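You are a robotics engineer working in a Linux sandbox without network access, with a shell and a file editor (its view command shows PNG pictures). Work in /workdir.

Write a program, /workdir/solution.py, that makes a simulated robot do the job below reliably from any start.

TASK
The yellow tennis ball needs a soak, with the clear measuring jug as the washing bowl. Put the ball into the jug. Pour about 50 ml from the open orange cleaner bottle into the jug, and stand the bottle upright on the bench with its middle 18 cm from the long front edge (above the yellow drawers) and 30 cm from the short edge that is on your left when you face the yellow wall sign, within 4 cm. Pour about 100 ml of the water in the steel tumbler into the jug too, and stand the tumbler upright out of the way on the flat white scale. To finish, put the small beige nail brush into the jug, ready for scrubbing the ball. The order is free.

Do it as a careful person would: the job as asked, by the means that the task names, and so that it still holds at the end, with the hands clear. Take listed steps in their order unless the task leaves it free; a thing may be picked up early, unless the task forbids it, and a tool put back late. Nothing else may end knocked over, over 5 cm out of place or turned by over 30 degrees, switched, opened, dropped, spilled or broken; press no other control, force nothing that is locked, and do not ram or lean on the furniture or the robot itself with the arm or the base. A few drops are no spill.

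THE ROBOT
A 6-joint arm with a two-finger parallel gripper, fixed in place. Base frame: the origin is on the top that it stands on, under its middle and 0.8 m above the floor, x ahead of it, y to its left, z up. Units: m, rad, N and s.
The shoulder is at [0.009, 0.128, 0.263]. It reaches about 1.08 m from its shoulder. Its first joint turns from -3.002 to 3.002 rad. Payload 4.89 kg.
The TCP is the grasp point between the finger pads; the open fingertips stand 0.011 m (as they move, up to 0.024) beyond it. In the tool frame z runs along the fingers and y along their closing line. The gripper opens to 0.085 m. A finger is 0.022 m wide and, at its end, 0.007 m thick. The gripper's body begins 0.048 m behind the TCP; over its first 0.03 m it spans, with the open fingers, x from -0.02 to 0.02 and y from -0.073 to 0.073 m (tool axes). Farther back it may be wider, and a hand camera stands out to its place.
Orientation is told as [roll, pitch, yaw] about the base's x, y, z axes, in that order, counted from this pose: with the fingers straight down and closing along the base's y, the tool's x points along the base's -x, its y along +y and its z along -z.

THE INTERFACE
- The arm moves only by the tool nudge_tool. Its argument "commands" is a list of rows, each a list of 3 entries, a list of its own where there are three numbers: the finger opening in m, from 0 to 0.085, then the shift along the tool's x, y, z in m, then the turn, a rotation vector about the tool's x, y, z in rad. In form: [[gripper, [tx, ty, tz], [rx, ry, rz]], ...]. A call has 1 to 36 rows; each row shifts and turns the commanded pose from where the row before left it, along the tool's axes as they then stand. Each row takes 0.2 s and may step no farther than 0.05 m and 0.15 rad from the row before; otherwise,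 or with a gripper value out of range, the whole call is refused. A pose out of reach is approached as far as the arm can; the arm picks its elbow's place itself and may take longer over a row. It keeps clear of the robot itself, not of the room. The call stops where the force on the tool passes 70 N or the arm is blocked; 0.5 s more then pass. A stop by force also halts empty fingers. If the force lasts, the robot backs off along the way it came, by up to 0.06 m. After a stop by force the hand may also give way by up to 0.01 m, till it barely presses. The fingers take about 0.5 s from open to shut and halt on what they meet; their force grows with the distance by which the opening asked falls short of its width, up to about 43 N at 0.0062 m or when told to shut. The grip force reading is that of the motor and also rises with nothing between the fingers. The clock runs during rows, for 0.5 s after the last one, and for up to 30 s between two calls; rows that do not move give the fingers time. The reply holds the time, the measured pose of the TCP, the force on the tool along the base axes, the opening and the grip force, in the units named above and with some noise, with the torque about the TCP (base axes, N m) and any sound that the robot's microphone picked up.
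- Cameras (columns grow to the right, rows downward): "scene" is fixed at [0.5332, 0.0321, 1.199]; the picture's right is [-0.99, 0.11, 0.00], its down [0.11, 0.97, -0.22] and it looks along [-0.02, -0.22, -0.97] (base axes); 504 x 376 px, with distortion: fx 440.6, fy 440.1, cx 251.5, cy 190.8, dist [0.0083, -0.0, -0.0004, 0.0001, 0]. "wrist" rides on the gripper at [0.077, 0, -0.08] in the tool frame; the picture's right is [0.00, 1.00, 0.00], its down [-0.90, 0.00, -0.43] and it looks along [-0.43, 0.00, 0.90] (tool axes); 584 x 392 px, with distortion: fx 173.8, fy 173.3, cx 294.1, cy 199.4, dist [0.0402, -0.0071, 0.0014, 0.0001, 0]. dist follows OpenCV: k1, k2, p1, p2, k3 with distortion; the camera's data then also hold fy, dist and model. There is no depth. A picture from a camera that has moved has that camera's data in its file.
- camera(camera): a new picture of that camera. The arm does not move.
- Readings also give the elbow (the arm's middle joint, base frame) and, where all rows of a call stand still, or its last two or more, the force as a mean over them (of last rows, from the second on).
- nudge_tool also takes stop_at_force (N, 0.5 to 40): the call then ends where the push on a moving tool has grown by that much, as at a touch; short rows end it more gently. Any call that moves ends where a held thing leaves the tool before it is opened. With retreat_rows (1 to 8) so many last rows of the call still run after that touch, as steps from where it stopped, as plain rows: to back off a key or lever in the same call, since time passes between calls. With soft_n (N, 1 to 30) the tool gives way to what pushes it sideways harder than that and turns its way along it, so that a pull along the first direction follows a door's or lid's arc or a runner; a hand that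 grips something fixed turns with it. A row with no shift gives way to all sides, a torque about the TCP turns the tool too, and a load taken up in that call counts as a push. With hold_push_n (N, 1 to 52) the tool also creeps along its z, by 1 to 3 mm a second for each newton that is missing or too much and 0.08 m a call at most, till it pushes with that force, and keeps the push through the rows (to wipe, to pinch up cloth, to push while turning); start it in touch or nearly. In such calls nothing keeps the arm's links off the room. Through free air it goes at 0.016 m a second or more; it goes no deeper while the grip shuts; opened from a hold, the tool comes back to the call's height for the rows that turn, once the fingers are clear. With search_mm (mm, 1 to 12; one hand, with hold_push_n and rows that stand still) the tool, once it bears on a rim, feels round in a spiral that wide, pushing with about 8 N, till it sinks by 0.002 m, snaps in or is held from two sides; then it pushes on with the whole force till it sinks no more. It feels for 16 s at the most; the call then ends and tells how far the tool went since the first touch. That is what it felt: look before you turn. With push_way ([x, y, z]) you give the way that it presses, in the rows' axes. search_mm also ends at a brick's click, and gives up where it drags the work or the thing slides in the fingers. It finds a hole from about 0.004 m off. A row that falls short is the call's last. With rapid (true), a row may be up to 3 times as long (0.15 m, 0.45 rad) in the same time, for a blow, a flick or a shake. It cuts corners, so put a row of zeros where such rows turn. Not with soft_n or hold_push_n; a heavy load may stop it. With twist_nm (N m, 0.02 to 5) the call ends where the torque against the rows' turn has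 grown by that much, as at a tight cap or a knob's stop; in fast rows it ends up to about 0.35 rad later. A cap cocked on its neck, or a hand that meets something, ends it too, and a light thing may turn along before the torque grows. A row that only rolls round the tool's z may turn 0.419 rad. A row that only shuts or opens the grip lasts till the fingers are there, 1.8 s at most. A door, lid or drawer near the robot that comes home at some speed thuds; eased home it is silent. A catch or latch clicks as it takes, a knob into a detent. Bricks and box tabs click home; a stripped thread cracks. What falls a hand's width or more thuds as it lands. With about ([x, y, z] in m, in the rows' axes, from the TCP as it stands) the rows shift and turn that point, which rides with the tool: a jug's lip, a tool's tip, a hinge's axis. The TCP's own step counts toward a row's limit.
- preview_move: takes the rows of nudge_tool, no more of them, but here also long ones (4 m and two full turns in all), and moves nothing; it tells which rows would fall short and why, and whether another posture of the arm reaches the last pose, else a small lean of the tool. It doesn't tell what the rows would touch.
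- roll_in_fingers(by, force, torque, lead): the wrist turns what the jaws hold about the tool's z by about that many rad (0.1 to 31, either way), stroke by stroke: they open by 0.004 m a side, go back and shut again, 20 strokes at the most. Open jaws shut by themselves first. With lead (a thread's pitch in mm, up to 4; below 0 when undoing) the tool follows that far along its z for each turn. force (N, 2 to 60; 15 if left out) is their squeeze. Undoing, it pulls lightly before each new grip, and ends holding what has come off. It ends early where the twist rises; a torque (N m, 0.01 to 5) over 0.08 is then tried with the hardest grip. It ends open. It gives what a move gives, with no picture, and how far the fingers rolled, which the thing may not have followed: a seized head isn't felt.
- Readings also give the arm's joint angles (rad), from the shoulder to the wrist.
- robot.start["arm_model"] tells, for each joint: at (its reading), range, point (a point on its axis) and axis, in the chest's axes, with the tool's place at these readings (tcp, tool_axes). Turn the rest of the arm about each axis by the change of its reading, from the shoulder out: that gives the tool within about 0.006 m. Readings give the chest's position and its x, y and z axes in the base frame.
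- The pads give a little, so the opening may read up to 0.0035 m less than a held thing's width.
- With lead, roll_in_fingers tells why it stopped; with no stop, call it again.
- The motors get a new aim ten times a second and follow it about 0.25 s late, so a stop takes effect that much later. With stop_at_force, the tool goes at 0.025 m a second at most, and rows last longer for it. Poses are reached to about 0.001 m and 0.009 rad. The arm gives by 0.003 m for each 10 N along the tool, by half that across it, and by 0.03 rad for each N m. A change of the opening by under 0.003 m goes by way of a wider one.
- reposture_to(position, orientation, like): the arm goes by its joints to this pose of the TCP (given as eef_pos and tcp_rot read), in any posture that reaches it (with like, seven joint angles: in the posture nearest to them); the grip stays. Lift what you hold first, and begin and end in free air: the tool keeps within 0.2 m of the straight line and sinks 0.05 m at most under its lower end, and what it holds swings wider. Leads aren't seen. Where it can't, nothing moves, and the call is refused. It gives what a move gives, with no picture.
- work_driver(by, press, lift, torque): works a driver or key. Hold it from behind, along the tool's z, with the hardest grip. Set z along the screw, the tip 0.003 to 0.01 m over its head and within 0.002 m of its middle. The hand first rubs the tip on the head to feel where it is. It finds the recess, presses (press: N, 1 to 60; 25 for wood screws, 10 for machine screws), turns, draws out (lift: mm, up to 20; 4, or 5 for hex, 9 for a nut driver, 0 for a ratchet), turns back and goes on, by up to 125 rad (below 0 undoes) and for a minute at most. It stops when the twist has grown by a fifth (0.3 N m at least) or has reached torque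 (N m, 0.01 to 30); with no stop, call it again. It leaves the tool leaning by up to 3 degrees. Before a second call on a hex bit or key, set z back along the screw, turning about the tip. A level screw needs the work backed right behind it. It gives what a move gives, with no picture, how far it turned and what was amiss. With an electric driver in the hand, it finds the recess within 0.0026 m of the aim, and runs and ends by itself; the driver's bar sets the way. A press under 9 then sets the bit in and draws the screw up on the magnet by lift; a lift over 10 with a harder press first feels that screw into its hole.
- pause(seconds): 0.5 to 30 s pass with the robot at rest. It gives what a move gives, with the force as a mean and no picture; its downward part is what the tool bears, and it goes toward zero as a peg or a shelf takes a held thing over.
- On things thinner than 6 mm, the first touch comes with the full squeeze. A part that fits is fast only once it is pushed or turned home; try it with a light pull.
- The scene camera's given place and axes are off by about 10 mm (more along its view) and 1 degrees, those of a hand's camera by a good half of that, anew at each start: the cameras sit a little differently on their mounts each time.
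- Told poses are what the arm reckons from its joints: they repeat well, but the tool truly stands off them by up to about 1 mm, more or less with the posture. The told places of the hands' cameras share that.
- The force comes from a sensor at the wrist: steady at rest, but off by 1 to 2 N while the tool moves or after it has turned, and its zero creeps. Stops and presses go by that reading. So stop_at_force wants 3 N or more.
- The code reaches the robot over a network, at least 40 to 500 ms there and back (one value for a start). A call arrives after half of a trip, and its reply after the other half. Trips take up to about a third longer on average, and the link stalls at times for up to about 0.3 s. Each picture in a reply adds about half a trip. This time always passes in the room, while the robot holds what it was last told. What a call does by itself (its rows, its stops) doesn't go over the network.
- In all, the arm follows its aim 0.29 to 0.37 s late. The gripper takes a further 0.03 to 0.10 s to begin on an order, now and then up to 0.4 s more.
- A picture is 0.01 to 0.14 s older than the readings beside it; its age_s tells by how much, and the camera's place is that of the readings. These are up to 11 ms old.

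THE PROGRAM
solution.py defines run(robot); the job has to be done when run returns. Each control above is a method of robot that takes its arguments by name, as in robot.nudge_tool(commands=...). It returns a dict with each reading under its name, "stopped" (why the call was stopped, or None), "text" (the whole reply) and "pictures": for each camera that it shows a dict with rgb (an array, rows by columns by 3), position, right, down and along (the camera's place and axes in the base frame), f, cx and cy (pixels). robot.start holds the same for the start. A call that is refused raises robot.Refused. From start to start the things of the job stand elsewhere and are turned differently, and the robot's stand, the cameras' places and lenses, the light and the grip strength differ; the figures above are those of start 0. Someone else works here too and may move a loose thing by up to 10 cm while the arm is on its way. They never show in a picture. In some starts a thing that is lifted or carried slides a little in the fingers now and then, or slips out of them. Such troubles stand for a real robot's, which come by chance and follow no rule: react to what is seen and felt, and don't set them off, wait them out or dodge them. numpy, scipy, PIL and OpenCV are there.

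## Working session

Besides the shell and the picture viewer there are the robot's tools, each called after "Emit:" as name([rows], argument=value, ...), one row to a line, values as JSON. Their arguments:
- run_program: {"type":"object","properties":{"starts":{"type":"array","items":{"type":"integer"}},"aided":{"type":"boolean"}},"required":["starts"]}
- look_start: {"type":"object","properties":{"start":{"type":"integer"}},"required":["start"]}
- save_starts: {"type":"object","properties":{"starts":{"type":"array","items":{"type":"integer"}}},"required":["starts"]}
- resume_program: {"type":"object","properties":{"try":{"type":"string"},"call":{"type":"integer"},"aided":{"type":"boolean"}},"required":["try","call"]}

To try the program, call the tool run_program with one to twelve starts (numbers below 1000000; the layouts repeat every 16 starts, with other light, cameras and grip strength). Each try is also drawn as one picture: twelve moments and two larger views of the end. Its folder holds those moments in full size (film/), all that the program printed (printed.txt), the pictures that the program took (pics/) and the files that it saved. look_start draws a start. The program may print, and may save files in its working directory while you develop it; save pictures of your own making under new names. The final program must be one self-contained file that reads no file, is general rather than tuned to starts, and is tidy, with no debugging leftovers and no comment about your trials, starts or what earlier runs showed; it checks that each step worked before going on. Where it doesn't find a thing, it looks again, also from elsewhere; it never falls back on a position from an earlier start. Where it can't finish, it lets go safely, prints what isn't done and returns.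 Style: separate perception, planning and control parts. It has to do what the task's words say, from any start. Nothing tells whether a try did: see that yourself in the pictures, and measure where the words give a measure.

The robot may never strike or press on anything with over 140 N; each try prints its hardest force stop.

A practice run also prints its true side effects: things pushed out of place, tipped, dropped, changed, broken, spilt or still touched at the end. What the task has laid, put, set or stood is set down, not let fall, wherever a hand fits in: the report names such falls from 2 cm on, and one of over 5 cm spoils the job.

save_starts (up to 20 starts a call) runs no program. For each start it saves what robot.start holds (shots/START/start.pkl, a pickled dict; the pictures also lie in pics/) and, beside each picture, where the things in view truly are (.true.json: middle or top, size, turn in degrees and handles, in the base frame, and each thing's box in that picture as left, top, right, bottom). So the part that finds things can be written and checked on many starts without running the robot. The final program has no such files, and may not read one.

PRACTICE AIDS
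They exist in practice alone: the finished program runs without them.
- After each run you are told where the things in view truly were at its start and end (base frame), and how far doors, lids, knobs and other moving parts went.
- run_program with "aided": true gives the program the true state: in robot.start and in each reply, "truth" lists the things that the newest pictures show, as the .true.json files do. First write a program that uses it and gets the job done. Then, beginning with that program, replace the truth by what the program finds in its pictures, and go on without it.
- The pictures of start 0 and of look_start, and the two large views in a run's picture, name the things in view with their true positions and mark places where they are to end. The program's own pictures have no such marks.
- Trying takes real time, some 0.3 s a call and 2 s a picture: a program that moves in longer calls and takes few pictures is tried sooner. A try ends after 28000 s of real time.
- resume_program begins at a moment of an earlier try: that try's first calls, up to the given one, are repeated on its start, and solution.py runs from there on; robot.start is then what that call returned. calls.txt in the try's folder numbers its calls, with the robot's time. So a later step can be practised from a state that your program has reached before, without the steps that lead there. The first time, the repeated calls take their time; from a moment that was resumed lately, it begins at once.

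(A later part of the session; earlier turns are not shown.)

```bash
cd /workdir && cat src/h_ctrl.py src/j_scout.py src/k_job.py
```

```text
# ======================================================================================
# Control
# ======================================================================================

ROW_TIME = 0.2
MAX_ROWS = 36


class Slipped(Mishap):
    """What the hand held has left it."""

    def __init__(self, kind):
        super().__init__(f"the {kind.name} slipped out of the fingers")
        self.kind = kind


class Blocked(Mishap):
    """The hand did not get where it was sent."""


@dataclass(frozen=True)
class Pace:
    speed: float
    turn_speed: float


FREE, CARRY, GENTLE = Pace(0.2, 0.6), Pace(0.12, 0.4), Pace(0.06, 0.2)
CREEP, FEEL = Pace(0.012, 0.1), Pace(0.008, 0.1)


class Hand:
    """Moves the arm along paths, works the fingers and takes pictures."""

    def __init__(self, robot, kinematics):
        self.robot, self.kinematics = robot, kinematics
        self.camera = Camera()
        self.opening = FULL_OPENING
        self.load = None
        self._take(robot.start)
        self.pose = self._measured_pose()

    def _take(self, reply):
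        self.reading = reply
        self.position = np.array(reply["eef_pos"], float)
        self.axes = Rotation.from_euler("xyz", reply["tcp_rot"]).as_matrix() * [-1, 1, -1]
        self.width = reply["gripper_width"]

    def _measured_pose(self):
        return self.kinematics.unwound(Pose.from_axes(self.position, self.axes))

    def _send(self, poses, **options):
        """One call through these poses; tells why it was stopped, if it was."""
        rows, position, axes = [], self.position, self.axes
        for pose in poses:
            rows.append([float(self.opening), ((pose.position - position) @ axes).tolist(),
                         turn_between(axes, pose.axes).tolist()])
            position, axes = pose.position, pose.axes
        try:
            self._take(self.robot.nudge_tool(commands=rows, **options))
        except self.robot.Refused as refusal:
            raise Blocked(f"a move was refused: {refusal}") from refusal
        stopped = self.reading["stopped"]
        short = (np.linalg.norm(self.position - position) > 0.008
                 or np.linalg.norm(turn_between(self.axes, axes)) > 0.05)
        self.pose = self._measured_pose() if stopped or short else poses[-1]
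        self._check_load(stopped)
        return stopped or ("the arm fell short" if short else None)

    def _check_load(self, stopped):
        if self.load and ("left the tool" in (stopped or "")
                          or self.width < GRIPS[self.load.kind].widths[0]):
            kind, self.load = self.load.kind, None
            raise Slipped(kind)

    @staticmethod
    def _timed(path, pace):
        """Lists of one pose for each row, call by call, that ease in and out along a path."""
        table = np.array([np.append(pose.position, pose.angles) for pose in path])
        steps = np.diff(table, axis=0)
        times = np.append(0, np.cumsum(1e-6 + np.maximum(
            np.linalg.norm(steps[:, :3], axis=1) / pace.speed,
            np.linalg.norm(steps[:, 3:], axis=1) / pace.turn_speed)))
        calls = math.ceil(times[-1] / ROW_TIME / (MAX_ROWS - 4))
        count = math.ceil(times[-1] / ROW_TIME / calls) + 2
        speeds = np.minimum(np.minimum(np.arange(count), np.arange(count)[::-1]) + 1, 3)
        shares = np.append(np.cumsum(speeds) / speeds.sum(), 1.0)
        for call in range(calls):
            moments = (call + shares) * times[-1] / calls
            rows = np.column_stack([np.interp(moments, times, column) for column in table.T])
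            yield [Pose(row[:3], *row[3:]) for row in rows]

    def follow(self, path, pace, touch=None):
        """Goes along a path. With a touch force it may end early, and tells whether it did."""
        if (np.allclose(path[0].position, path[-1].position, atol=1e-4)
                and np.allclose(path[0].angles, path[-1].angles, atol=1e-4)):
            return False
        options = {"stop_at_force": touch} if touch else {}
        for poses in self._timed(path, pace):
            stopped = self._send(poses, **options)
            if stopped and touch and "as was asked" in stopped:
                return True
            if stopped:
                raise Blocked(stopped)
        return False

    def move(self, goal, pace, touch=None, pivot=np.zeros(3)):
        goal = replace(goal, heading=self.pose.heading + wrap(goal.heading - self.pose.heading))
        return self.follow(line(self.pose, goal, pivot), pace, touch)

    def travel(self, goal, planner):
        for path in planner.route(self.pose, goal, planner.body(self.width, self.load)):
            self.follow(path, CARRY if self.load else FREE)

    def holds(self, kind):
        return self.load is not None and self.load.kind is kind

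    def set_opening(self, opening, steps=1):
        """Shuts or opens the fingers; in several steps it goes more softly."""
        for self.opening in np.linspace(self.width, opening, steps + 1)[1:].clip(0, FULL_OPENING):
            self._send([self.pose] * (4 if steps == 1 else 1))

    def wait(self, seconds):
        self._take(self.robot.pause(seconds=seconds))
        self._check_load(self.reading["stopped"])

    def view_of(self, picture):
        view = View(picture, self.camera, self.position, self.axes, self.width)
        if self.load:
            view.clear &= view.uncovered(self.load.hulls(), 10)
        return view

    def look(self):
        return self.view_of(self.robot.camera(camera="wrist")["pictures"]["wrist"])


# ======================================================================================
# The job: looking around
# ======================================================================================

KINDS = (BOTTLE, JUG, TUMBLER, SCALE, BALL, BRUSH)
LEAST_MATCH = 0.22
SAME_PLACE = 0.008
# Camera spots: along the bench from the arm, inward from the front edge, and high.
SURVEY_SPOTS = ((0.25, 0.48, 0.5), (0.52, 0.5, 0.55), (0.78, 0.42, 0.48), (0.85, 0.17, 0.45),
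                (0.75, -0.1, 0.48), (0.55, 0.18, 0.55), (0.5, -0.14, 0.5), (0.25, -0.1, 0.5),
                (0.27, 0.18, 0.47))


class Scout:
    """Takes the hand's camera round, and keeps track of where everything is."""

    def __init__(self, hand):
        self.hand, self.kinematics = hand, hand.kinematics
        self.bench = self.room = self.planner = None
        self.things = {}  # where each thing was last known to be
        self.in_doubt = set(KINDS)
        self.confirmed = set()  # doubted, but then found where they were

    def survey(self):
        """Finds the bench, the camera's mount, the things and the clutter."""
        views, front, offset = self._first_look()
        left = np.cross(front, UP)
        self.bench = Bench(offset * front + (BENCH_LENGTH - 0.1) * left, front)
        self._map(np.full(self.bench.cells(MAP_STEP).shape[:2], TALLEST_CLUTTER / 1.1))
        for shift in (np.zeros(3), 0.07 * left + 0.04 * UP, 0.07 * front - 0.05 * left):
            views += self._tour(shift)
            try:
                rough = find_bench(views, front, offset)
                calibrate_mount(self.hand.camera, views, rough)
                self.bench = find_bench(views, rough.front, rough.corner @ rough.front)
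                break
            except Failure as failure:
                print(f"Looking again, since {failure}.")
        else:
            raise Failure("the bench could not be measured")
        colours = [Colours(view, self.bench) for view in views]
        for kind in KINDS:
            self._search(kind, colours)
        self._map(clutter_heights(colours, self.bench, MAP_STEP))

    def _first_look(self):
        """Views from high above the start, turning until the front edge is in sight."""
        hand = self.hand
        views = [hand.look()]
        wrist = -self.kinematics.hand_length * UP
        place, heading = at_height(hand.pose.to_base(wrist), 0.68), hand.pose.heading
        for spin in (0, 0.8, 1.6, 2.4):
            hand.move(Pose.putting(wrist, place, heading + spin, CAMERA_PITCH), FREE, pivot=wrist)
            views.append(hand.look())
            with suppress(Failure):
                return views, *find_front_edge(views)
        raise Failure("the bench's front edge is not in sight")

    def _map(self, heights):
        self.room = Room(self.bench, heights, self.things.values())
        self.planner = Planner(self.kinematics, self.room)

    def _tour(self, shift):
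        """Views of the whole bench."""
        bench, pivot = self.bench, self.kinematics.pivot
        spots = [bench.point(bench.from_left(pivot) - along, inward) + z * UP + shift
                 for along, inward, z in SURVEY_SPOTS]
        cells = bench.cells(0.05).reshape(-1, 3)
        reach = np.linalg.norm((cells - pivot)[:, :2], axis=1)
        return list(self._views(spots, cells[(reach > 0.15) & (reach < 1.25)]))

    def _views(self, spots, targets):
        """Views of the target points from those of the camera spots that are in reach."""
        hand = self.hand
        view = hand.look()
        for spot in spots:
            with suppress(NoRoom):
                hand.travel(self.planner.look(spot, targets, view, hand.pose, hand.load),
                            self.planner)
                yield hand.look()

    def _search(self, kind, colours):
        if not colours:
            return
        thing = find_thing(kind, colours, self.bench.cells(0.01))
        scale = self.things.get(SCALE)
        if kind in GRIPS and scale and (np.abs(scale.to_own(thing.foot)[:2]) < 0.08).all():
            thing = Finder(kind, colours).refine(
                replace(thing, foot=at_height(thing.foot, SCALE_SIZE[2])))
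        if thing.match > LEAST_MATCH:
            self.note(thing)

    def note(self, thing):
        self.things[thing.kind] = thing
        self.in_doubt.discard(thing.kind)
        self.room.note(thing)

    def lose(self, kind, place):
        """Notes that a thing has left the hand somewhere above a place."""
        self.things[kind] = Thing(kind, at_height(place, 0))
        self.in_doubt.add(kind)

    def where(self, kind):
        """A thing where it stands. One in doubt is looked for nearby, then all over the bench."""
        if kind not in self.in_doubt:
            return self.things[kind]
        last = self.things.get(kind)
        for attempt in range(0 if last else 1, 3):
            if attempt == 0:
                targets = np.vstack([ring(0.15, z, 8) for z in (0, 0.1)])
                views = self._views(last.foot + ring(0.15, 0.47, 5), last.foot + targets)
            else:
                views = self._tour(0.06 * level(attempt * math.pi))
            self._search(kind, [Colours(view, self.bench) for view in views])
            if kind not in self.in_doubt:
                if last and distance(last.foot, self.things[kind].foot) < SAME_PLACE:
                    self.confirmed.add(kind)
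                return self.things[kind]
        raise Failure(f"the {kind.name} is not to be seen")

    def watch(self, kind, view=None):
        """A thing as a new picture shows it. It is a mishap if it is not where it was."""
        thing = self.things[kind]
        seen = Finder(kind, [Colours(view or self.hand.look(), self.bench)]).refine(thing)
        if seen.match > LEAST_MATCH and distance(seen.foot, thing.foot) < SAME_PLACE:
            self.note(replace(seen, foot=(thing.foot + seen.foot) / 2,
                              yaw=thing.yaw + (seen.yaw - thing.yaw) / 3))
        elif kind not in self.confirmed:
            self.in_doubt.add(kind)
            raise Mishap(f"the {kind.name} does not show where it was")
        return self.things[kind]

    def visit(self, kind, height):
        """Looks at a thing from right above, or from as near to that as is in reach."""
        foot = self.where(kind).foot
        spots = foot + np.vstack([height * UP, ring(0.06, height + 0.05, 6)])
        view = next(self._views(spots, foot + ring(0.1, 0.05, 12)), None)
        if view is None:
            raise NoRoom(f"there is no room to look at the {kind.name}")
        self.watch(kind, view)
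        return Colours(view, self.bench)

    def shows_in_jug(self, likeness, z):
        colours = self.visit(JUG, 0.4)
        return area_in_jug(self.things[JUG], colours, likeness, z) > 6e-4


# ======================================================================================
# The job: its steps
# ======================================================================================

BOTTLE_FROM_LEFT, BOTTLE_FROM_FRONT = 0.30, 0.18
NEAR_GOAL = 0.027
TRIES = 7


class Job:
    """Each step can begin again after a mishap, and returns once its result has been checked."""

    def __init__(self, robot):
        self.hand = Hand(robot, Kinematics(robot.start))
        self.scout = Scout(self.hand)
        self.full, self.left = {}, {}  # what each dose's vessel held at first, and holds now

    @property
    def planner(self):
        return self.scout.planner

    # ---- taking and letting go ---------------------------------------------------------

    def take(self, kind):
        hand, grip = self.hand, GRIPS[kind]
        if hand.holds(kind):
            return
        self.put_back()
        grasp, approach = self.planner.grasp(self.scout.where(kind), hand.pose)
        hand.opening = grip.opening
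        hand.travel(grasp.shifted(approach[0]), self.planner)
        try:
            self.close_in(kind, grasp, approach)
        except Mishap:
            hand.set_opening(grip.opening)
            hand.move(grasp.shifted(approach[0]), GENTLE)
            raise
        hand.load = Load.taken(self.scout.things[kind], hand.pose)
        self.scout.room.forget(kind)
        hand.move(hand.pose.shifted(0.02 * UP), CREEP)
        hand.move(hand.pose.shifted((LIFT - 0.02) * UP), GENTLE)

    def close_in(self, kind, grasp, approach):
        """Goes in step by step, aiming anew by a picture at each, and shuts the fingers."""
        hand, grip, first = self.hand, GRIPS[kind], self.scout.things[kind]
        for shift in approach[1:] + [np.zeros(3)]:
            thing = self.scout.watch(kind)
            aim = replace(grasp, position=thing.to_base(first.to_own(grasp.position)),
                          heading=grasp.heading + thing.yaw - first.yaw)
            if hand.move(aim.shifted(shift), GENTLE, touch=7 if shift[2] < 0.05 else None):
                if np.linalg.norm(hand.position - aim.position) > 0.007:
                    self.scout.in_doubt.add(kind)
                    raise Mishap(f"the hand touched something on its way to the {kind.name}")
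                hand.move(hand.pose.shifted(0.1 * approach[-1]), CREEP)
        hand.set_opening(grip.squeeze)
        if not grip.widths[0] < hand.width < grip.widths[1]:
            self.scout.in_doubt.add(kind)
            raise Mishap(f"the fingers missed the {kind.name}")

    def track(self, view=None):
        """Sees how a held vessel lies in the fingers now. Gives how much is in it, if that shows."""
        hand = self.hand
        for dose in (CLEANER, WATER):
            if hand.holds(dose.vessel):
                load, amount = dose.in_hand(view or hand.look(), hand.load)
                hand.load = load or hand.load
                return amount
        return None

    def set_down(self, goal, support=None):
        """Lowers the held thing until it is felt to stand, and lets go of it."""
        hand, kind = self.hand, self.hand.load.kind
        pose, clear = self.planner.set_down(hand.load, goal, hand.pose, support)
        place = pose.to_base(hand.load.foot)
        hand.travel(pose.shifted(LIFT * UP), self.planner)
        if support:
            self.scout.watch(support)
        for height in (0.05, 0.018):
            self.track()
            pose = hand.load.standing(place, pose.heading)
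            hand.move(pose.shifted(height * UP), GENTLE)
        for _ in range(3):
            touched = hand.move(pose.shifted(-0.015 * UP), FEEL, touch=3.5)
            if touched and hand.position[2] < pose.position[2] + 0.012:
                break
        else:
            raise Blocked(f"the {kind.name} was not felt to stand")
        hand.load = None
        hand.set_opening(GRIPS[kind].opening)
        self.scout.note(Thing(kind, place, pose.heading))
        hand.move(hand.pose.shifted(clear), GENTLE)

    def put_back(self):
        """Frees the hand by standing what it holds where that was taken from."""
        if self.hand.load:
            self.set_down(self.scout.things[self.hand.load.kind].foot, None)

    # ---- pouring -----------------------------------------------------------------------

    def tilt(self, pour, tilt, pace=GENTLE):
        self.hand.follow(pour.path(self.hand.load, self.hand.pose, tilt), pace)

    def gauge(self, pour, stops, watch_jug):
        """Tilts from stop to stop, and gives the amounts that the pictures there show."""
        amounts = []
        for stop in stops:
            self.tilt(pour, stop * DEG)
            view = self.hand.look()
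            amounts.append(self.track(view))
            if watch_jug and stop <= 70:
                pour.jug = self.scout.watch(JUG, view)
        return [amount for amount in amounts if amount is not None]

    def let_run(self, pour, tilt):
        """Keeps the vessel at a tilt, even if it sags in the grip, while the liquid runs out."""
        hand = self.hand
        self.tilt(pour, tilt - 8 * DEG)
        for _ in range(4):
            self.tilt(pour, tilt, CREEP)
            end = hand.reading["time"] + pour.dose.seconds
            while True:
                hand.wait(1.5)
                self.track()
                if hand.load.tilt(hand.axes) < tilt - 0.4 * DEG:
                    break
                if hand.reading["time"] > end:
                    return

    def measure_out(self, pour):
        """Pours, gauges what is left, and tops up until the dose is out."""
        dose = pour.dose
        amounts = self.gauge(pour, dose.way_down, True)
        if dose not in self.full:
            if not amounts:
                raise Mishap(f"the {dose.liquid} does not show in the {dose.vessel.name}")
            self.full[dose] = self.left[dose] = np.median(amounts)
        wanted = aim = self.full[dose] - dose.amount
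        for _ in range(4):
            if self.left[dose] < wanted + dose.tolerance:
                return
            self.let_run(pour, dose.tilt_to_keep(aim))
            self.left[dose], steepest = wanted, self.hand.axes
            amounts = self.gauge(pour, dose.way_back, False)
            expected = dose.keeps(self.hand.load.tilt(steepest))
            self.left[dose] = np.median(amounts + [expected])
            aim = expected - 0.8 * (self.left[dose] - wanted)
        raise Failure(f"too little {dose.liquid} runs out")

    # ---- the steps ---------------------------------------------------------------------

    def pour(self, dose):
        hand = self.hand
        self.scout.where(JUG)
        self.take(dose.vessel)
        self.track()
        pour = Pour.plan(self.planner, dose, hand.load, self.scout.where(JUG), hand.pose)
        hand.travel(pour.pose(hand.load, 0), self.planner)
        try:
            self.measure_out(pour)
        finally:
            if hand.load:
                self.tilt(pour, 0)
        poured = self.full[dose] - self.left[dose]
        print(f"Poured about {poured:.0f} ml of {dose.liquid}.")
        if poured > dose.amount + 2 * dose.tolerance:
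            raise Failure(f"too much {dose.liquid} ran out")

    def goal_of(self, kind):
        """Where a vessel is to stand, and the thing that it stands on."""
        if kind is BOTTLE:
            return self.scout.bench.point(BOTTLE_FROM_LEFT, BOTTLE_FROM_FRONT), None
        return self.scout.where(SCALE).to_base(SCALE_PAN), SCALE

    def at_goal(self, kind):
        return (not self.hand.holds(kind)
                and distance(self.scout.where(kind).foot, self.goal_of(kind)[0]) < NEAR_GOAL)

    def stand(self, kind):
        if not self.at_goal(kind):
            self.take(kind)
            self.set_down(*self.goal_of(kind))
        self.scout.visit(kind, 0.45)
        if not self.at_goal(kind):
            raise Mishap(f"the {kind.name} stands off its place")

    def see_cleaner(self):
        if not self.scout.shows_in_jug(cleaner_likeness, 0.005):
            raise Failure("no cleaner shows in the jug")

    def put_in_jug(self, kind):
        hand, scout = self.hand, self.scout
        if kind in scout.in_doubt and scout.shows_in_jug(kind.likeness, 0.06):
            return
        self.take(kind)
        pose = self.planner.release(hand.load, scout.where(JUG), hand.pose)
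        hand.travel(pose.shifted(0.12 * UP), self.planner)
        for height in (0.05, 0.0):
            before = scout.things[JUG].foot
            pose = pose.shifted(scout.watch(JUG).foot - before)
            if hand.move(pose.shifted(height * UP), GENTLE, touch=None if height else 4):
                break
        hand.load = None
        hand.set_opening(0.072 if kind is BALL else 0.048, 3)
        scout.lose(kind, pose.position)
        hand.move(pose.shifted(0.12 * UP), GENTLE)
        if not scout.shows_in_jug(kind.likeness, 0.06):
            raise Mishap(f"the {kind.name} does not show in the jug")

    # ---- the whole ---------------------------------------------------------------------

    def recover(self, mishap):
        """Gets the hand into free air again."""
        hand = self.hand
        if isinstance(mishap, Slipped):
            hand.set_opening(GRIPS[mishap.kind].opening)
            self.scout.lose(mishap.kind, hand.position)
        if isinstance(mishap, (Slipped, Blocked)):
            hand.move(hand.pose.raised_to(0.3), GENTLE)
            hand.wait(2)

    def persist(self, step, *arguments):
        """Does a step, anew after each mishap. Gives the reason if it stays undone."""
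        self.scout.confirmed.clear()
        mishap = None
        for _ in range(TRIES):
            try:
                if mishap:
                    self.recover(mishap)
                step(*arguments)
                return None
            except Mishap as new_mishap:
                mishap = new_mishap
                print(f"Trying again, since {mishap}.")
            except Failure as failure:
                return failure
        return mishap

    def run(self):
        failure = self.persist(self.scout.survey)
        if failure:
            print(f"Nothing is done, since {failure}.")
            return
        steps = (("pour the cleaner", self.pour, CLEANER),
                 ("stand the bottle", self.stand, BOTTLE),
                 ("see the cleaner in the jug", self.see_cleaner),
                 ("pour the water", self.pour, WATER),
                 ("stand the tumbler", self.stand, TUMBLER),
                 ("put the ball in", self.put_in_jug, BALL),
                 ("put the brush in", self.put_in_jug, BRUSH),
                 ("stand the bottle", self.stand, BOTTLE),
                 ("stand the tumbler", self.stand, TUMBLER),
                 ("free the hand", self.put_back))
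        outcomes = {name: self.persist(*step) for name, *step in steps}
        for name, failure in outcomes.items():
            if failure:
                print(f"Not done: {name}, since {failure}.")
        if not any(outcomes.values()):
            print("The job is done.")


def run(robot):
    Job(robot).run()
```

```bash
cd /workdir && cat src/c_bench.py src/d_things.py
```

```text
# ======================================================================================
# Perception: the bench and the camera's mount
# ======================================================================================

BENCH_LENGTH, BENCH_DEPTH = 1.40, 0.76


@dataclass(frozen=True)
class Bench:
    """The top, told from its front left corner as seen by someone who faces the wall sign."""
    corner: np.ndarray
    front: np.ndarray  # level, from the wall toward the front edge

    @property
    def left(self):
        return np.cross(self.front, UP)

    def point(self, from_left, from_front):
        return self.corner - from_left * self.left - from_front * self.front

    def from_left(self, points):
        return (self.corner - points) @ self.left

    def from_front(self, points):
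        return (self.corner - points) @ self.front

    def holds(self, points, margin=0.0):
        along, across = self.from_left(points), self.from_front(points)
        return ((along > margin) & (along < BENCH_LENGTH - margin)
                & (across > margin) & (across < BENCH_DEPTH - margin))

    def cells(self, step):
        along, across, _ = np.moveaxis(grid((0, 0), (BENCH_LENGTH, BENCH_DEPTH), step), -1, 0)
        return self.point(along[..., None], across[..., None])


def grey_level(view, points):
    """The log brightness at these points, and whether they show something grey."""
    rgb = view.sample(view.rgb, points) + 2
    brightness = rgb.mean(-1)
    return np.log(brightness), view.sees(points) & (np.ptp(rgb, axis=-1) < 0.4 * brightness)


def find_front_edge(views):
    """The longest straight drop from the light top to the dark floor: its normal and offset.

    This is the free long edge, above the drawers; the other one lies at the wall with the sign.
    """
    step = 0.005
    cells = grid((-1.3, -1.3), (1.5, 1.3), step)
    points, headings = [], []
    for view in views:
        light, grey = grey_level(view, cells)
        slope = np.dstack([ndimage.gaussian_filter(light, 2, order=o) for o in ((1, 0), (0, 1))])
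        steepness = np.linalg.norm(slope, axis=-1)
        edge = grey & (steepness > 0.06)
        outward = np.pad(-slope[edge] / steepness[edge, None], ((0, 0), (0, 1)))
        (inside, grey_in), (near, grey_near), (far, grey_far) = (
            grey_level(view, cells[edge] + way * outward) for way in (-0.02, 0.02, 0.07))
        drops = np.stack([inside - near, inside - far])
        keep = grey_in & grey_near & grey_far & ((drops > 0.42) & (drops < 1.15)).all(0)
        weight = steepness[edge][keep]
        points.append(np.column_stack([cells[edge][keep], weight]))
        headings.append(np.arctan2(outward[keep, 1], outward[keep, 0]))
    points, headings = np.vstack(points), np.concatenate(headings)
    best = (0.0, 0.0, 0.0)
    for heading in np.arange(0, 360, 0.25) * DEG:
        chosen = points[np.abs(wrap(headings - heading)) < 10 * DEG]
        votes, bounds = np.histogram(chosen[:, :3] @ level(heading), 400, (0, 0.8),
                                     weights=chosen[:, 3])
        votes = ndimage.gaussian_filter1d(votes, 3)
        best = max(best, (votes.max(), heading, bounds[votes.argmax()] + 0.001))
    if best[0] < 1.0:
        raise Failure("the bench's front edge is not in sight")
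    return level(best[1]), best[2]


def find_bench(views, front, offset):
    """Refines a rough front edge and finds the short edge on the left."""
    front, offset = find_front_edge([v for v in views if v.position @ front < offset - 0.08])
    left = np.cross(front, UP)
    along, across, _ = np.moveaxis(grid((0, 0.02), (BENCH_LENGTH + 0.1, 0.66), 0.003), -1, 0)
    cells = along[..., None] * left + (offset - across[..., None]) * front
    drops, counts = np.zeros(along.shape), np.zeros(along.shape)
    for view in views:
        (inside, grey_in), (outside, grey_out) = (
            grey_level(view, cells + way * left) for way in (-0.008, 0.008))
        drops += grey_in * grey_out * np.clip(inside - outside, -0.3, 0.3)
        counts += grey_in * grey_out
    profile = ndimage.gaussian_filter1d((drops / np.maximum(counts, 2)).mean(1), 2)
    if profile.max() < 0.08:
        raise Failure("the bench's left edge is not in sight")
    return Bench(along[profile.argmax(), 0] * left + offset * front, front)


class Colours:
    """A view's colours relative to the bench top, which takes out exposure and colour cast."""

    def __init__(self, view, bench):
        self.view = view
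        self.over_bench = bench.holds(view.on_plane(view.all_pixels()), 0.008)
        brightness = view.rgb.mean(-1)
        grey = view.clear & self.over_bench & (np.ptp(view.rgb, axis=-1) < 0.3 * brightness)
        grey &= brightness > 0.5 * np.percentile(brightness[view.clear], 90)
        if grey.sum() > 1500:
            usual = np.percentile(brightness[grey], 65)
            view.camera.bench_colour = np.median(
                view.rgb[grey & (np.abs(brightness - usual) < 0.1 * usual)], axis=0)
        self.rgb = view.rgb / view.camera.bench_colour
        self.hue, self.saturation, self.value = cv2.split(
            cv2.cvtColor(self.rgb, cv2.COLOR_RGB2HSV))
        red, green, blue = cv2.split(np.log(cv2.GaussianBlur(self.rgb, (0, 0), 1) + 0.02))
        self.green_tint = green - (red + blue) / 2

    def bare_bench(self):
        return self.over_bench & (self.saturation < 0.12) & (np.abs(self.value - 0.97) < 0.35)


def bench_marks(view, cells):
    """Stains and scratches on the bare top, as a picture in the bench plane."""
    light, grey = grey_level(view, cells)
    if not grey.any():
        return np.zeros_like(light), grey
    smooth = cv2.GaussianBlur(light, (0, 0), 3)
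    rough = cv2.GaussianBlur(np.abs(light - smooth), (0, 0), 1.5) > 0.07
    bare = grey & ~rough & (np.abs(smooth - np.percentile(light[grey], 60)) < 0.35)
    bare = ndimage.binary_erosion(bare, iterations=4)
    return np.clip(cv2.GaussianBlur(light, (0, 0), 0.8) - smooth, -0.04, 0.04) * bare, bare


def peak_of(scores):
    """The place of the highest score to a part of a cell, or None if it lies on the border."""
    i, j = np.unravel_index(scores.argmax(), scores.shape)
    if not (0 < i < scores.shape[0] - 1 and 0 < j < scores.shape[1] - 1):
        return None
    lines = scores[i - 1:i + 2, j], scores[i, j - 1:j + 2]
    return np.array([i, j]) + [(a - c) / (2 * (a - 2 * b + c) - 1e-9) for a, b, c in lines]


def match_marks(views, bench, search, step=0.0025, size=28):
    """Pixel pairs that show the same spot of the top, as {(view, view): [pixels, pixels]}."""
    cells = bench.cells(step)
    marks = [bench_marks(view, cells) for view in views]
    directions = -step * np.array([bench.left, bench.front])
    matches = {}
    for i in range(search, cells.shape[0] - size - search, 18):
        for j in range(search, cells.shape[1] - size - search, 18):
            patch = np.s_[i:i + size, j:j + size]
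            wider = np.s_[i - search:i + size + search, j - search:j + size + search]
            seen = [k for k, (_, bare) in enumerate(marks) if bare[patch].mean() > 0.7]
            spot = cells[i + size // 2, j + size // 2]
            for a, b in zip(seen, seen[1:] + seen[:1]):
                scores = cv2.matchTemplate(marks[b][0][wider], marks[a][0][patch],
                                           cv2.TM_CCOEFF_NORMED)
                peak = peak_of(scores)
                if a != b and peak is not None and scores.max() > 0.45:
                    other = spot + (peak - search) @ directions
                    matches.setdefault((a, b), []).append(
                        [views[a].project(spot), views[b].project(other)])
    return {pair: np.array(pixels).swapaxes(0, 1) for pair, pixels in matches.items()}


def calibrate_mount(camera, views, bench):
    """Finds the mount error at which all views agree on the marks of the top."""
    spread = np.array([0.005] * 3 + [0.012] * 3)

    def misfit(error):
        for view in views:
            view.place(error)
        gaps = [views[a].on_plane(first) - views[b].on_plane(second)
                for (a, b), (first, second) in matches.items()]
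        return np.concatenate([np.vstack(gaps)[:, :2].ravel(), 0.0005 * error / spread])

    for search, tolerances in ((12, (0.006, 0.002)), (4, (0.001,))):
        matches = match_marks(views, bench, search)
        if sum(pixels.shape[1] for pixels in matches.values()) < 30:
            raise Failure("too few marks on the bench to calibrate the hand's camera")
        for tolerance in tolerances:
            fit = optimize.least_squares(misfit, camera.mount_error, loss="cauchy",
                                         f_scale=tolerance, x_scale=spread)
            camera.mount_error = fit.x
        for view in views:
            view.update()


# ======================================================================================
# Perception: the things of the job
# ======================================================================================

BALL_RADIUS = 0.033
BRUSH_SIZE = (0.095, 0.036, 0.034)
SCALE_SIZE = (0.22, 0.17, 0.018)
SCALE_PAN = np.array([-0.015, 0.0, SCALE_SIZE[2]])  # the middle of the part that weighs
BOTTLE_HEIGHT, BOTTLE_MOUTH, BOTTLE_LIP = 0.233, 0.0165, 0.248
TUMBLER_HEIGHT, TUMBLER_FOOT, TUMBLER_RIM = 0.106, 0.026, 0.0348
JUG_HEIGHT, JUG_FOOT, JUG_RIM = 0.145, 0.048, 0.06
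JUG_HANDLE = np.array([[0.072, 0, 0.128], [0.084, 0, 0.126], [0.094, 0, 0.116], [0.096, 0, 0.1],
                       [0.095, 0, 0.085], [0.094, 0, 0.07], [0.092, 0, 0.055], [0.09, 0, 0.04]])
TALLEST_CLUTTER = 0.3


def ramp(values, low, high):
    """0 up to low and 1 from high on; falling where high is the smaller one."""
    return np.clip((values - low) / (high - low), 0, 1)


def band(values, low, high, soft):
    return ramp(values, low - soft, low) * ramp(values, high + soft, high)


def rounded_block(length, width, corner, bottom, top):
    circle = ring(corner, 0.0, 16)
    outline = circle + np.sign(circle.round(9)) * [length / 2 - corner, width / 2 - corner, 0]
    return np.vstack([outline + bottom * UP, outline + top * UP])


def ball_likeness(c):
    return band(c.hue, 58, 72, 5) * ramp(c.saturation, 0.2, 0.75) * ramp(c.value, 0.3, 0.5), True


def brush_likeness(c):
    tone = band(c.hue, 29, 36, 4) * ramp(c.saturation, 0.12, 0.42) * ramp(c.saturation, 0.7, 0.55)
    return tone * ramp(c.value, 0.4, 0.8), True


def bottle_likeness(c):
    return ramp(c.hue, 34, 29) * ramp(c.saturation, 0.25, 0.8) * ramp(c.value, 0.06, 0.12), True


def tumbler_likeness(c):
    olive = ramp(c.green_tint, 0.005, 0.025) * ramp(c.saturation * c.value, 0.2, 0.12)
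    return olive * ramp(c.value, 0.85, 0.55), c.over_bench


def jug_likeness(c):
    bare = ndimage.binary_erosion(c.bare_bench(), iterations=2)
    return np.clip(c.green_tint / 0.013, -0.5, 1.5), bare


def scale_likeness(c):
    white = ramp(c.value, 1.0, 1.3) * ramp(c.saturation, 0.25, 0.15)
    return ndimage.grey_closing(white, 15), True


def cleaner_likeness(c):
    return band(c.hue, 195, 245, 10) * ramp(c.saturation, 0.1, 0.25), True


@dataclass(frozen=True, eq=False)
class Kind:
    """What a thing looks like. Its own axes stand on the bench, with x along its length."""
    name: str
    hulls: list  # convex bodies that make up the outline
    core: np.ndarray  # points that are inside it however it is turned
    likeness: object  # Colours -> (how much each pixel looks like it, where that can be told)
    turns: int = 0  # the turns to start a search from; none for a round thing


BALL = Kind("ball", [np.vstack([ring(BALL_RADIUS * math.sin(a), BALL_RADIUS * (1 - math.cos(a)), 32)
                                for a in np.linspace(0.1, math.pi - 0.1, 16)])],
            ring(0.02, BALL_RADIUS, 6), ball_likeness)
BRUSH = Kind("brush", [rounded_block(*BRUSH_SIZE[:2], 0.012, 0.014, BRUSH_SIZE[2] - 0.001)],
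             ring(0.012, 0.028, 6), brush_likeness, 6)
BOTTLE = Kind("bottle",
              [np.vstack([ring(a, z, 32, b) for z, a, b in (
                  (0.003, 0.047, 0.029), (0.02, 0.05, 0.031), (0.15, 0.05, 0.031),
                  (0.18, 0.038, 0.026), (0.21, 0.018, 0.017))]),
               np.vstack([ring(BOTTLE_MOUTH, 0.2), ring(BOTTLE_MOUTH, BOTTLE_HEIGHT)])],
              np.vstack([ring(0.012, z, 3) for z in (0.02, 0.14, 0.17, 0.2, 0.22)]),
              bottle_likeness, 4)
TUMBLER = Kind("tumbler",
               [np.vstack([ring(TUMBLER_FOOT, 0.0, 32), ring(TUMBLER_RIM, TUMBLER_HEIGHT, 32)])],
               np.vstack([ring(0.018, 0.015, 4), ring(0.022, 0.05, 4), ring(0.026, 0.1, 6)]),
               tumbler_likeness)
JUG = Kind("jug", [np.vstack([ring(JUG_FOOT, 0.0, 40), ring(JUG_RIM, JUG_HEIGHT, 40)])],
           np.vstack([ring(0.035, 0.01, 6), ring(0.04, 0.07, 6), ring(0.048, 0.135, 8)]),
           jug_likeness)
SCALE = Kind("scale", [rounded_block(*SCALE_SIZE[:2], 0.015, 0.008, SCALE_SIZE[2])],
             np.vstack([ring(0.035, SCALE_SIZE[2], 6), ring(0.07, SCALE_SIZE[2], 12)]),
             scale_likeness, 6)


@dataclass(frozen=True)
class Thing:
    """A thing where it stands. The match is the share of its outline that the pictures show."""
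    kind: Kind
    foot: np.ndarray
    yaw: float = 0.0
    match: float = 0.0

    def to_base(self, own_points):
        return self.foot + own_points @ turn(self.yaw * UP).T

    def to_own(self, points):
        return (points - self.foot) @ turn(self.yaw * UP)

    def hulls(self):
        return [self.to_base(hull) for hull in self.kind.hulls]


def outline(view, hulls, spacing=0.005):
    """The points that draw the bodies' outline in a view, and its outward normals in pixels."""
    polygons, points, normals = [], [], []
    for hull in hulls:
        pixels = view.project(hull).astype(np.float32)
        order = cv2.convexHull(pixels, returnPoints=False)[:, 0]
        corners = hull[np.append(order, order[0])]
        way = np.append(0, np.cumsum(np.linalg.norm(np.diff(corners, axis=0), axis=1)))
        stations = np.arange(0, way[-1], spacing)
        line = np.column_stack([np.interp(stations, way, corners[:, i]) for i in range(3)])
        tangent = view.project(np.roll(line, -1, 0)) - view.project(np.roll(line, 1, 0))
        tangent /= np.linalg.norm(tangent, axis=1, keepdims=True) + 1e-9
        polygons.append(pixels[order])
        points.append(line)
        normals.append(tangent[:, ::-1] * [1, -1])
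    points, normals = np.vstack(points), np.vstack(normals)
    if len(hulls) > 1:
        outside = [all(cv2.pointPolygonTest(p, tuple(pixel), False) < 0 for p in polygons)
                   for pixel in view.project(points) + 1.5 * normals]
        points, normals = points[outside], normals[outside]
    return points, normals


class Finder:
    """Finds one kind of thing in a set of views by fitting its outline to them."""

    def __init__(self, kind, colours):
        self.kind = kind
        self.views = [c.view for c in colours]
        self.images = []
        for c in colours:
            likeness, known = kind.likeness(c)
            self.images.append(np.dstack([likeness, known & c.view.clear]).astype(np.float32))

    def search(self, cells, count=4):
        """The best match among the spots where the colours of all views agree most."""
        votes = np.zeros(cells.shape[:2])
        weights = np.zeros(cells.shape[:2])
        for view, image in zip(self.views, self.images):
            likeness, known = np.moveaxis(view.sample(image, cells[:, :, None] + self.kind.core),
                                          -1, 0)
            votes += (np.minimum(likeness, 1) * known).mean(-1)
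            weights += known.mean(-1)
        votes = ndimage.gaussian_filter(votes / (weights + 0.15 * len(self.views)), 0.8)
        peaks = np.argwhere(votes == ndimage.maximum_filter(votes, 7))
        peaks = sorted(map(tuple, peaks), key=lambda peak: -votes[peak])[:count]
        found = []
        for peak in (p for p in peaks if votes[p] >= 0.5 * votes[peaks[0]]):
            yaws = np.arange(max(self.kind.turns, 1)) * math.pi / max(self.kind.turns, 1)
            reach = max(0.024, 0.5 * self.kind.hulls[0][:, 0].max())
            rough = [self.fit(Thing(self.kind, cells[peak], yaw), reach) for yaw in yaws]
            found.append(self.refine(max(rough, key=lambda thing: thing.match)))
        return max(found, key=lambda thing: thing.match)

    def refine(self, thing):
        for reach in (0.016, 0.008, 0.004):
            thing = self.fit(thing, reach)
        return thing

    def fit(self, thing, reach):
        """Moves a thing by about this reach at most, to where its outline has most contrast."""
        half, side = 12, 4
        offsets = np.arange(-half - side, half + side + 1) * reach / half
        kernel = np.concatenate([-np.ones(side), [0], np.ones(side)]) / side
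        contrasts, slopes, counted = [], [], 0.0
        for view, image in zip(self.views, self.images):
            if view.depth(np.vstack(thing.hulls())).min() < 0.01:
                continue
            points, normals = outline(view, thing.hulls())
            pixels = view.project(points)
            scale = np.maximum(view.focal[0] / view.depth(points), 2.0 * half / side / reach)
            across = (offsets * scale[:, None])[..., None] * normals[:, None]
            likeness, known = np.moveaxis(sample_pixels(image, pixels[:, None] + across), -1, 0)
            usable = ndimage.minimum_filter1d(known, len(kernel))[:, side:-side] > 0.99
            contrasts.append(ndimage.convolve1d(likeness, kernel)[:, side:-side] * usable)
            counted += usable[:, half].sum()
            moves = [[1, 0, 0], [0, 1, 0]]
            if self.kind.turns:
                moves.append(np.cross(UP, points - thing.foot) / 0.05)
            slopes.append(np.column_stack([
                ((view.project(points + 1e-4 * np.array(move)) - pixels) * normals).sum(1)
                for move in moves]) * (half / 1e-4 / scale[:, None]))
        if counted < 15:
            return replace(thing, match=0.0)
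        contrasts, slopes = np.vstack(contrasts), np.vstack(slopes)
        rows = np.arange(len(slopes))

        def mismatch(move):
            return -ndimage.map_coordinates(contrasts, [rows, half + slopes @ move], order=1).sum()

        count = slopes.shape[1]
        simplex = np.vstack([np.zeros(count), 0.4 * np.eye(count)]) - 0.1
        best = optimize.minimize(mismatch, np.zeros(count), method="Nelder-Mead", options={
            "initial_simplex": simplex, "xatol": 0.01, "fatol": 1.0})
        x, y, spin = np.append(best.x, 0)[:3] * reach
        return Thing(self.kind, thing.foot + [x, y, 0], thing.yaw + spin / 0.05,
                     -best.fun / (counted + 10))


def handle_heading(jug, colours):
    """Which way the jug's handle points: where its tint shows outside the body's outline."""
    headings = np.arange(0, 360, 5) * DEG
    points = np.array([jug.foot + level(h) * JUG_HANDLE[:, :1] + UP * JUG_HANDLE[:, 2:]
                       for h in headings])
    votes, weights = np.zeros(len(headings)), np.zeros(len(headings))
    for c in colours:
        likeness, known = jug_likeness(c)
        known = (known & c.view.clear).astype(np.uint8)
        body = cv2.convexHull(c.view.project(jug.hulls()[0]).round().astype(np.int32))
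        cv2.fillConvexPoly(known, body, 0)
        seen = c.view.sample(ndimage.minimum_filter(known, 3), points)
        votes += (c.view.sample(likeness, points) * seen).sum(1)
        weights += seen.sum(1)
    return headings[np.argmax(votes / (weights + 10))]


def display_heading(scale, colours):
    """Which way the scale's display points: toward its darker end."""
    patch = grid((0.07, -0.04), (0.1, 0.04), 0.005).reshape(-1, 3) + SCALE_SIZE[2] * UP

    def whiteness(yaw):
        points = replace(scale, yaw=yaw).to_base(patch)
        values = np.concatenate([c.view.sample(c.value, points)[c.view.sees(points)]
                                 for c in colours])
        return values.sum() / (len(values) + 1)
    return min(scale.yaw, scale.yaw + math.pi, key=whiteness)


def find_thing(kind, colours, cells):
    """The best match for a kind of thing that stands on one of these cells."""
    thing = Finder(kind, colours).search(cells)
    if kind is JUG:
        return replace(thing, yaw=handle_heading(thing, colours))
    if kind is SCALE:
        return replace(thing, yaw=display_heading(thing, colours))
    return thing


def area_in_jug(jug, colours, likeness, z):
    """The area that looks like something through the jug's mouth, taken at a height."""
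    view = colours.view
    step = 0.002
    points = jug.foot + grid((-JUG_RIM, -JUG_RIM), (JUG_RIM, JUG_RIM), step) + z * UP
    inside = np.linalg.norm((points - jug.foot)[..., :2], axis=-1) < JUG_RIM - 0.006
    return (view.sample(likeness(colours)[0] * view.clear, points[inside]) > 0.4).sum() * step ** 2


def carve(views, backdrops, cells, step):
    """The height on each cell up to which the views do not look past whatever stands there."""
    heights = np.zeros(cells.shape[:2])
    standing = np.ones(cells.shape[:2], bool)
    for z in np.arange(step / 2, TALLEST_CLUTTER, step):
        points = cells[standing] + z * UP
        past = sum(view.sample(backdrop, points) for view, backdrop in zip(views, backdrops))
        standing[standing] = past < np.maximum(1.5, 0.22 * sum(v.sees(points) for v in views))
        heights[standing] = z + step / 2
        if not standing.any():
            break
    return heights


def clutter_heights(colours, bench, step):
    """A height map of all that stands on the bench.

    Outlines alone put a tent over a flat thing. Such a thing is known by hiding none of the
    bench around it, and then counts as a low backdrop.
    """
    cells = bench.cells(step)
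    views = [c.view for c in colours]
    plain = [c.view.clear & (c.saturation < 0.2) & (c.value > 0.42) for c in colours]
    plain = [ndimage.minimum_filter(ndimage.binary_opening(p, iterations=3), 2) for p in plain]
    in_sight = np.array([view.sees(cells) for view in views])
    bare = np.array([view.sample(p, cells) > 0.5 for view, p in zip(views, plain)])
    hidden = (in_sight & ~bare).sum(0) / np.maximum(in_sight.sum(0), 1)
    patches, count = ndimage.label(hidden > 0.7)
    flat = np.zeros(hidden.shape, bool)
    for patch in (patches == label for label in range(1, count + 1)):
        way = ndimage.distance_transform_edt(~patch) * step
        if patch.sum() * step ** 2 > 0.02 and hidden[(way > 0.01) & (way < 0.02)].mean() < 0.15:
            flat |= way < 0.01
    for view, backdrop in zip(views, plain):
        spots = view.on_plane(view.all_pixels())
        index = np.dstack([bench.from_front(spots), bench.from_left(spots)]) / step
        backdrop |= view.clear & (sample_pixels(flat, index) > 0.5)
    heights = carve(views, [p.astype(np.float32) for p in plain], cells, step)
    return np.maximum(ndimage.grey_opening(heights, 2), 0.025 * flat)
```

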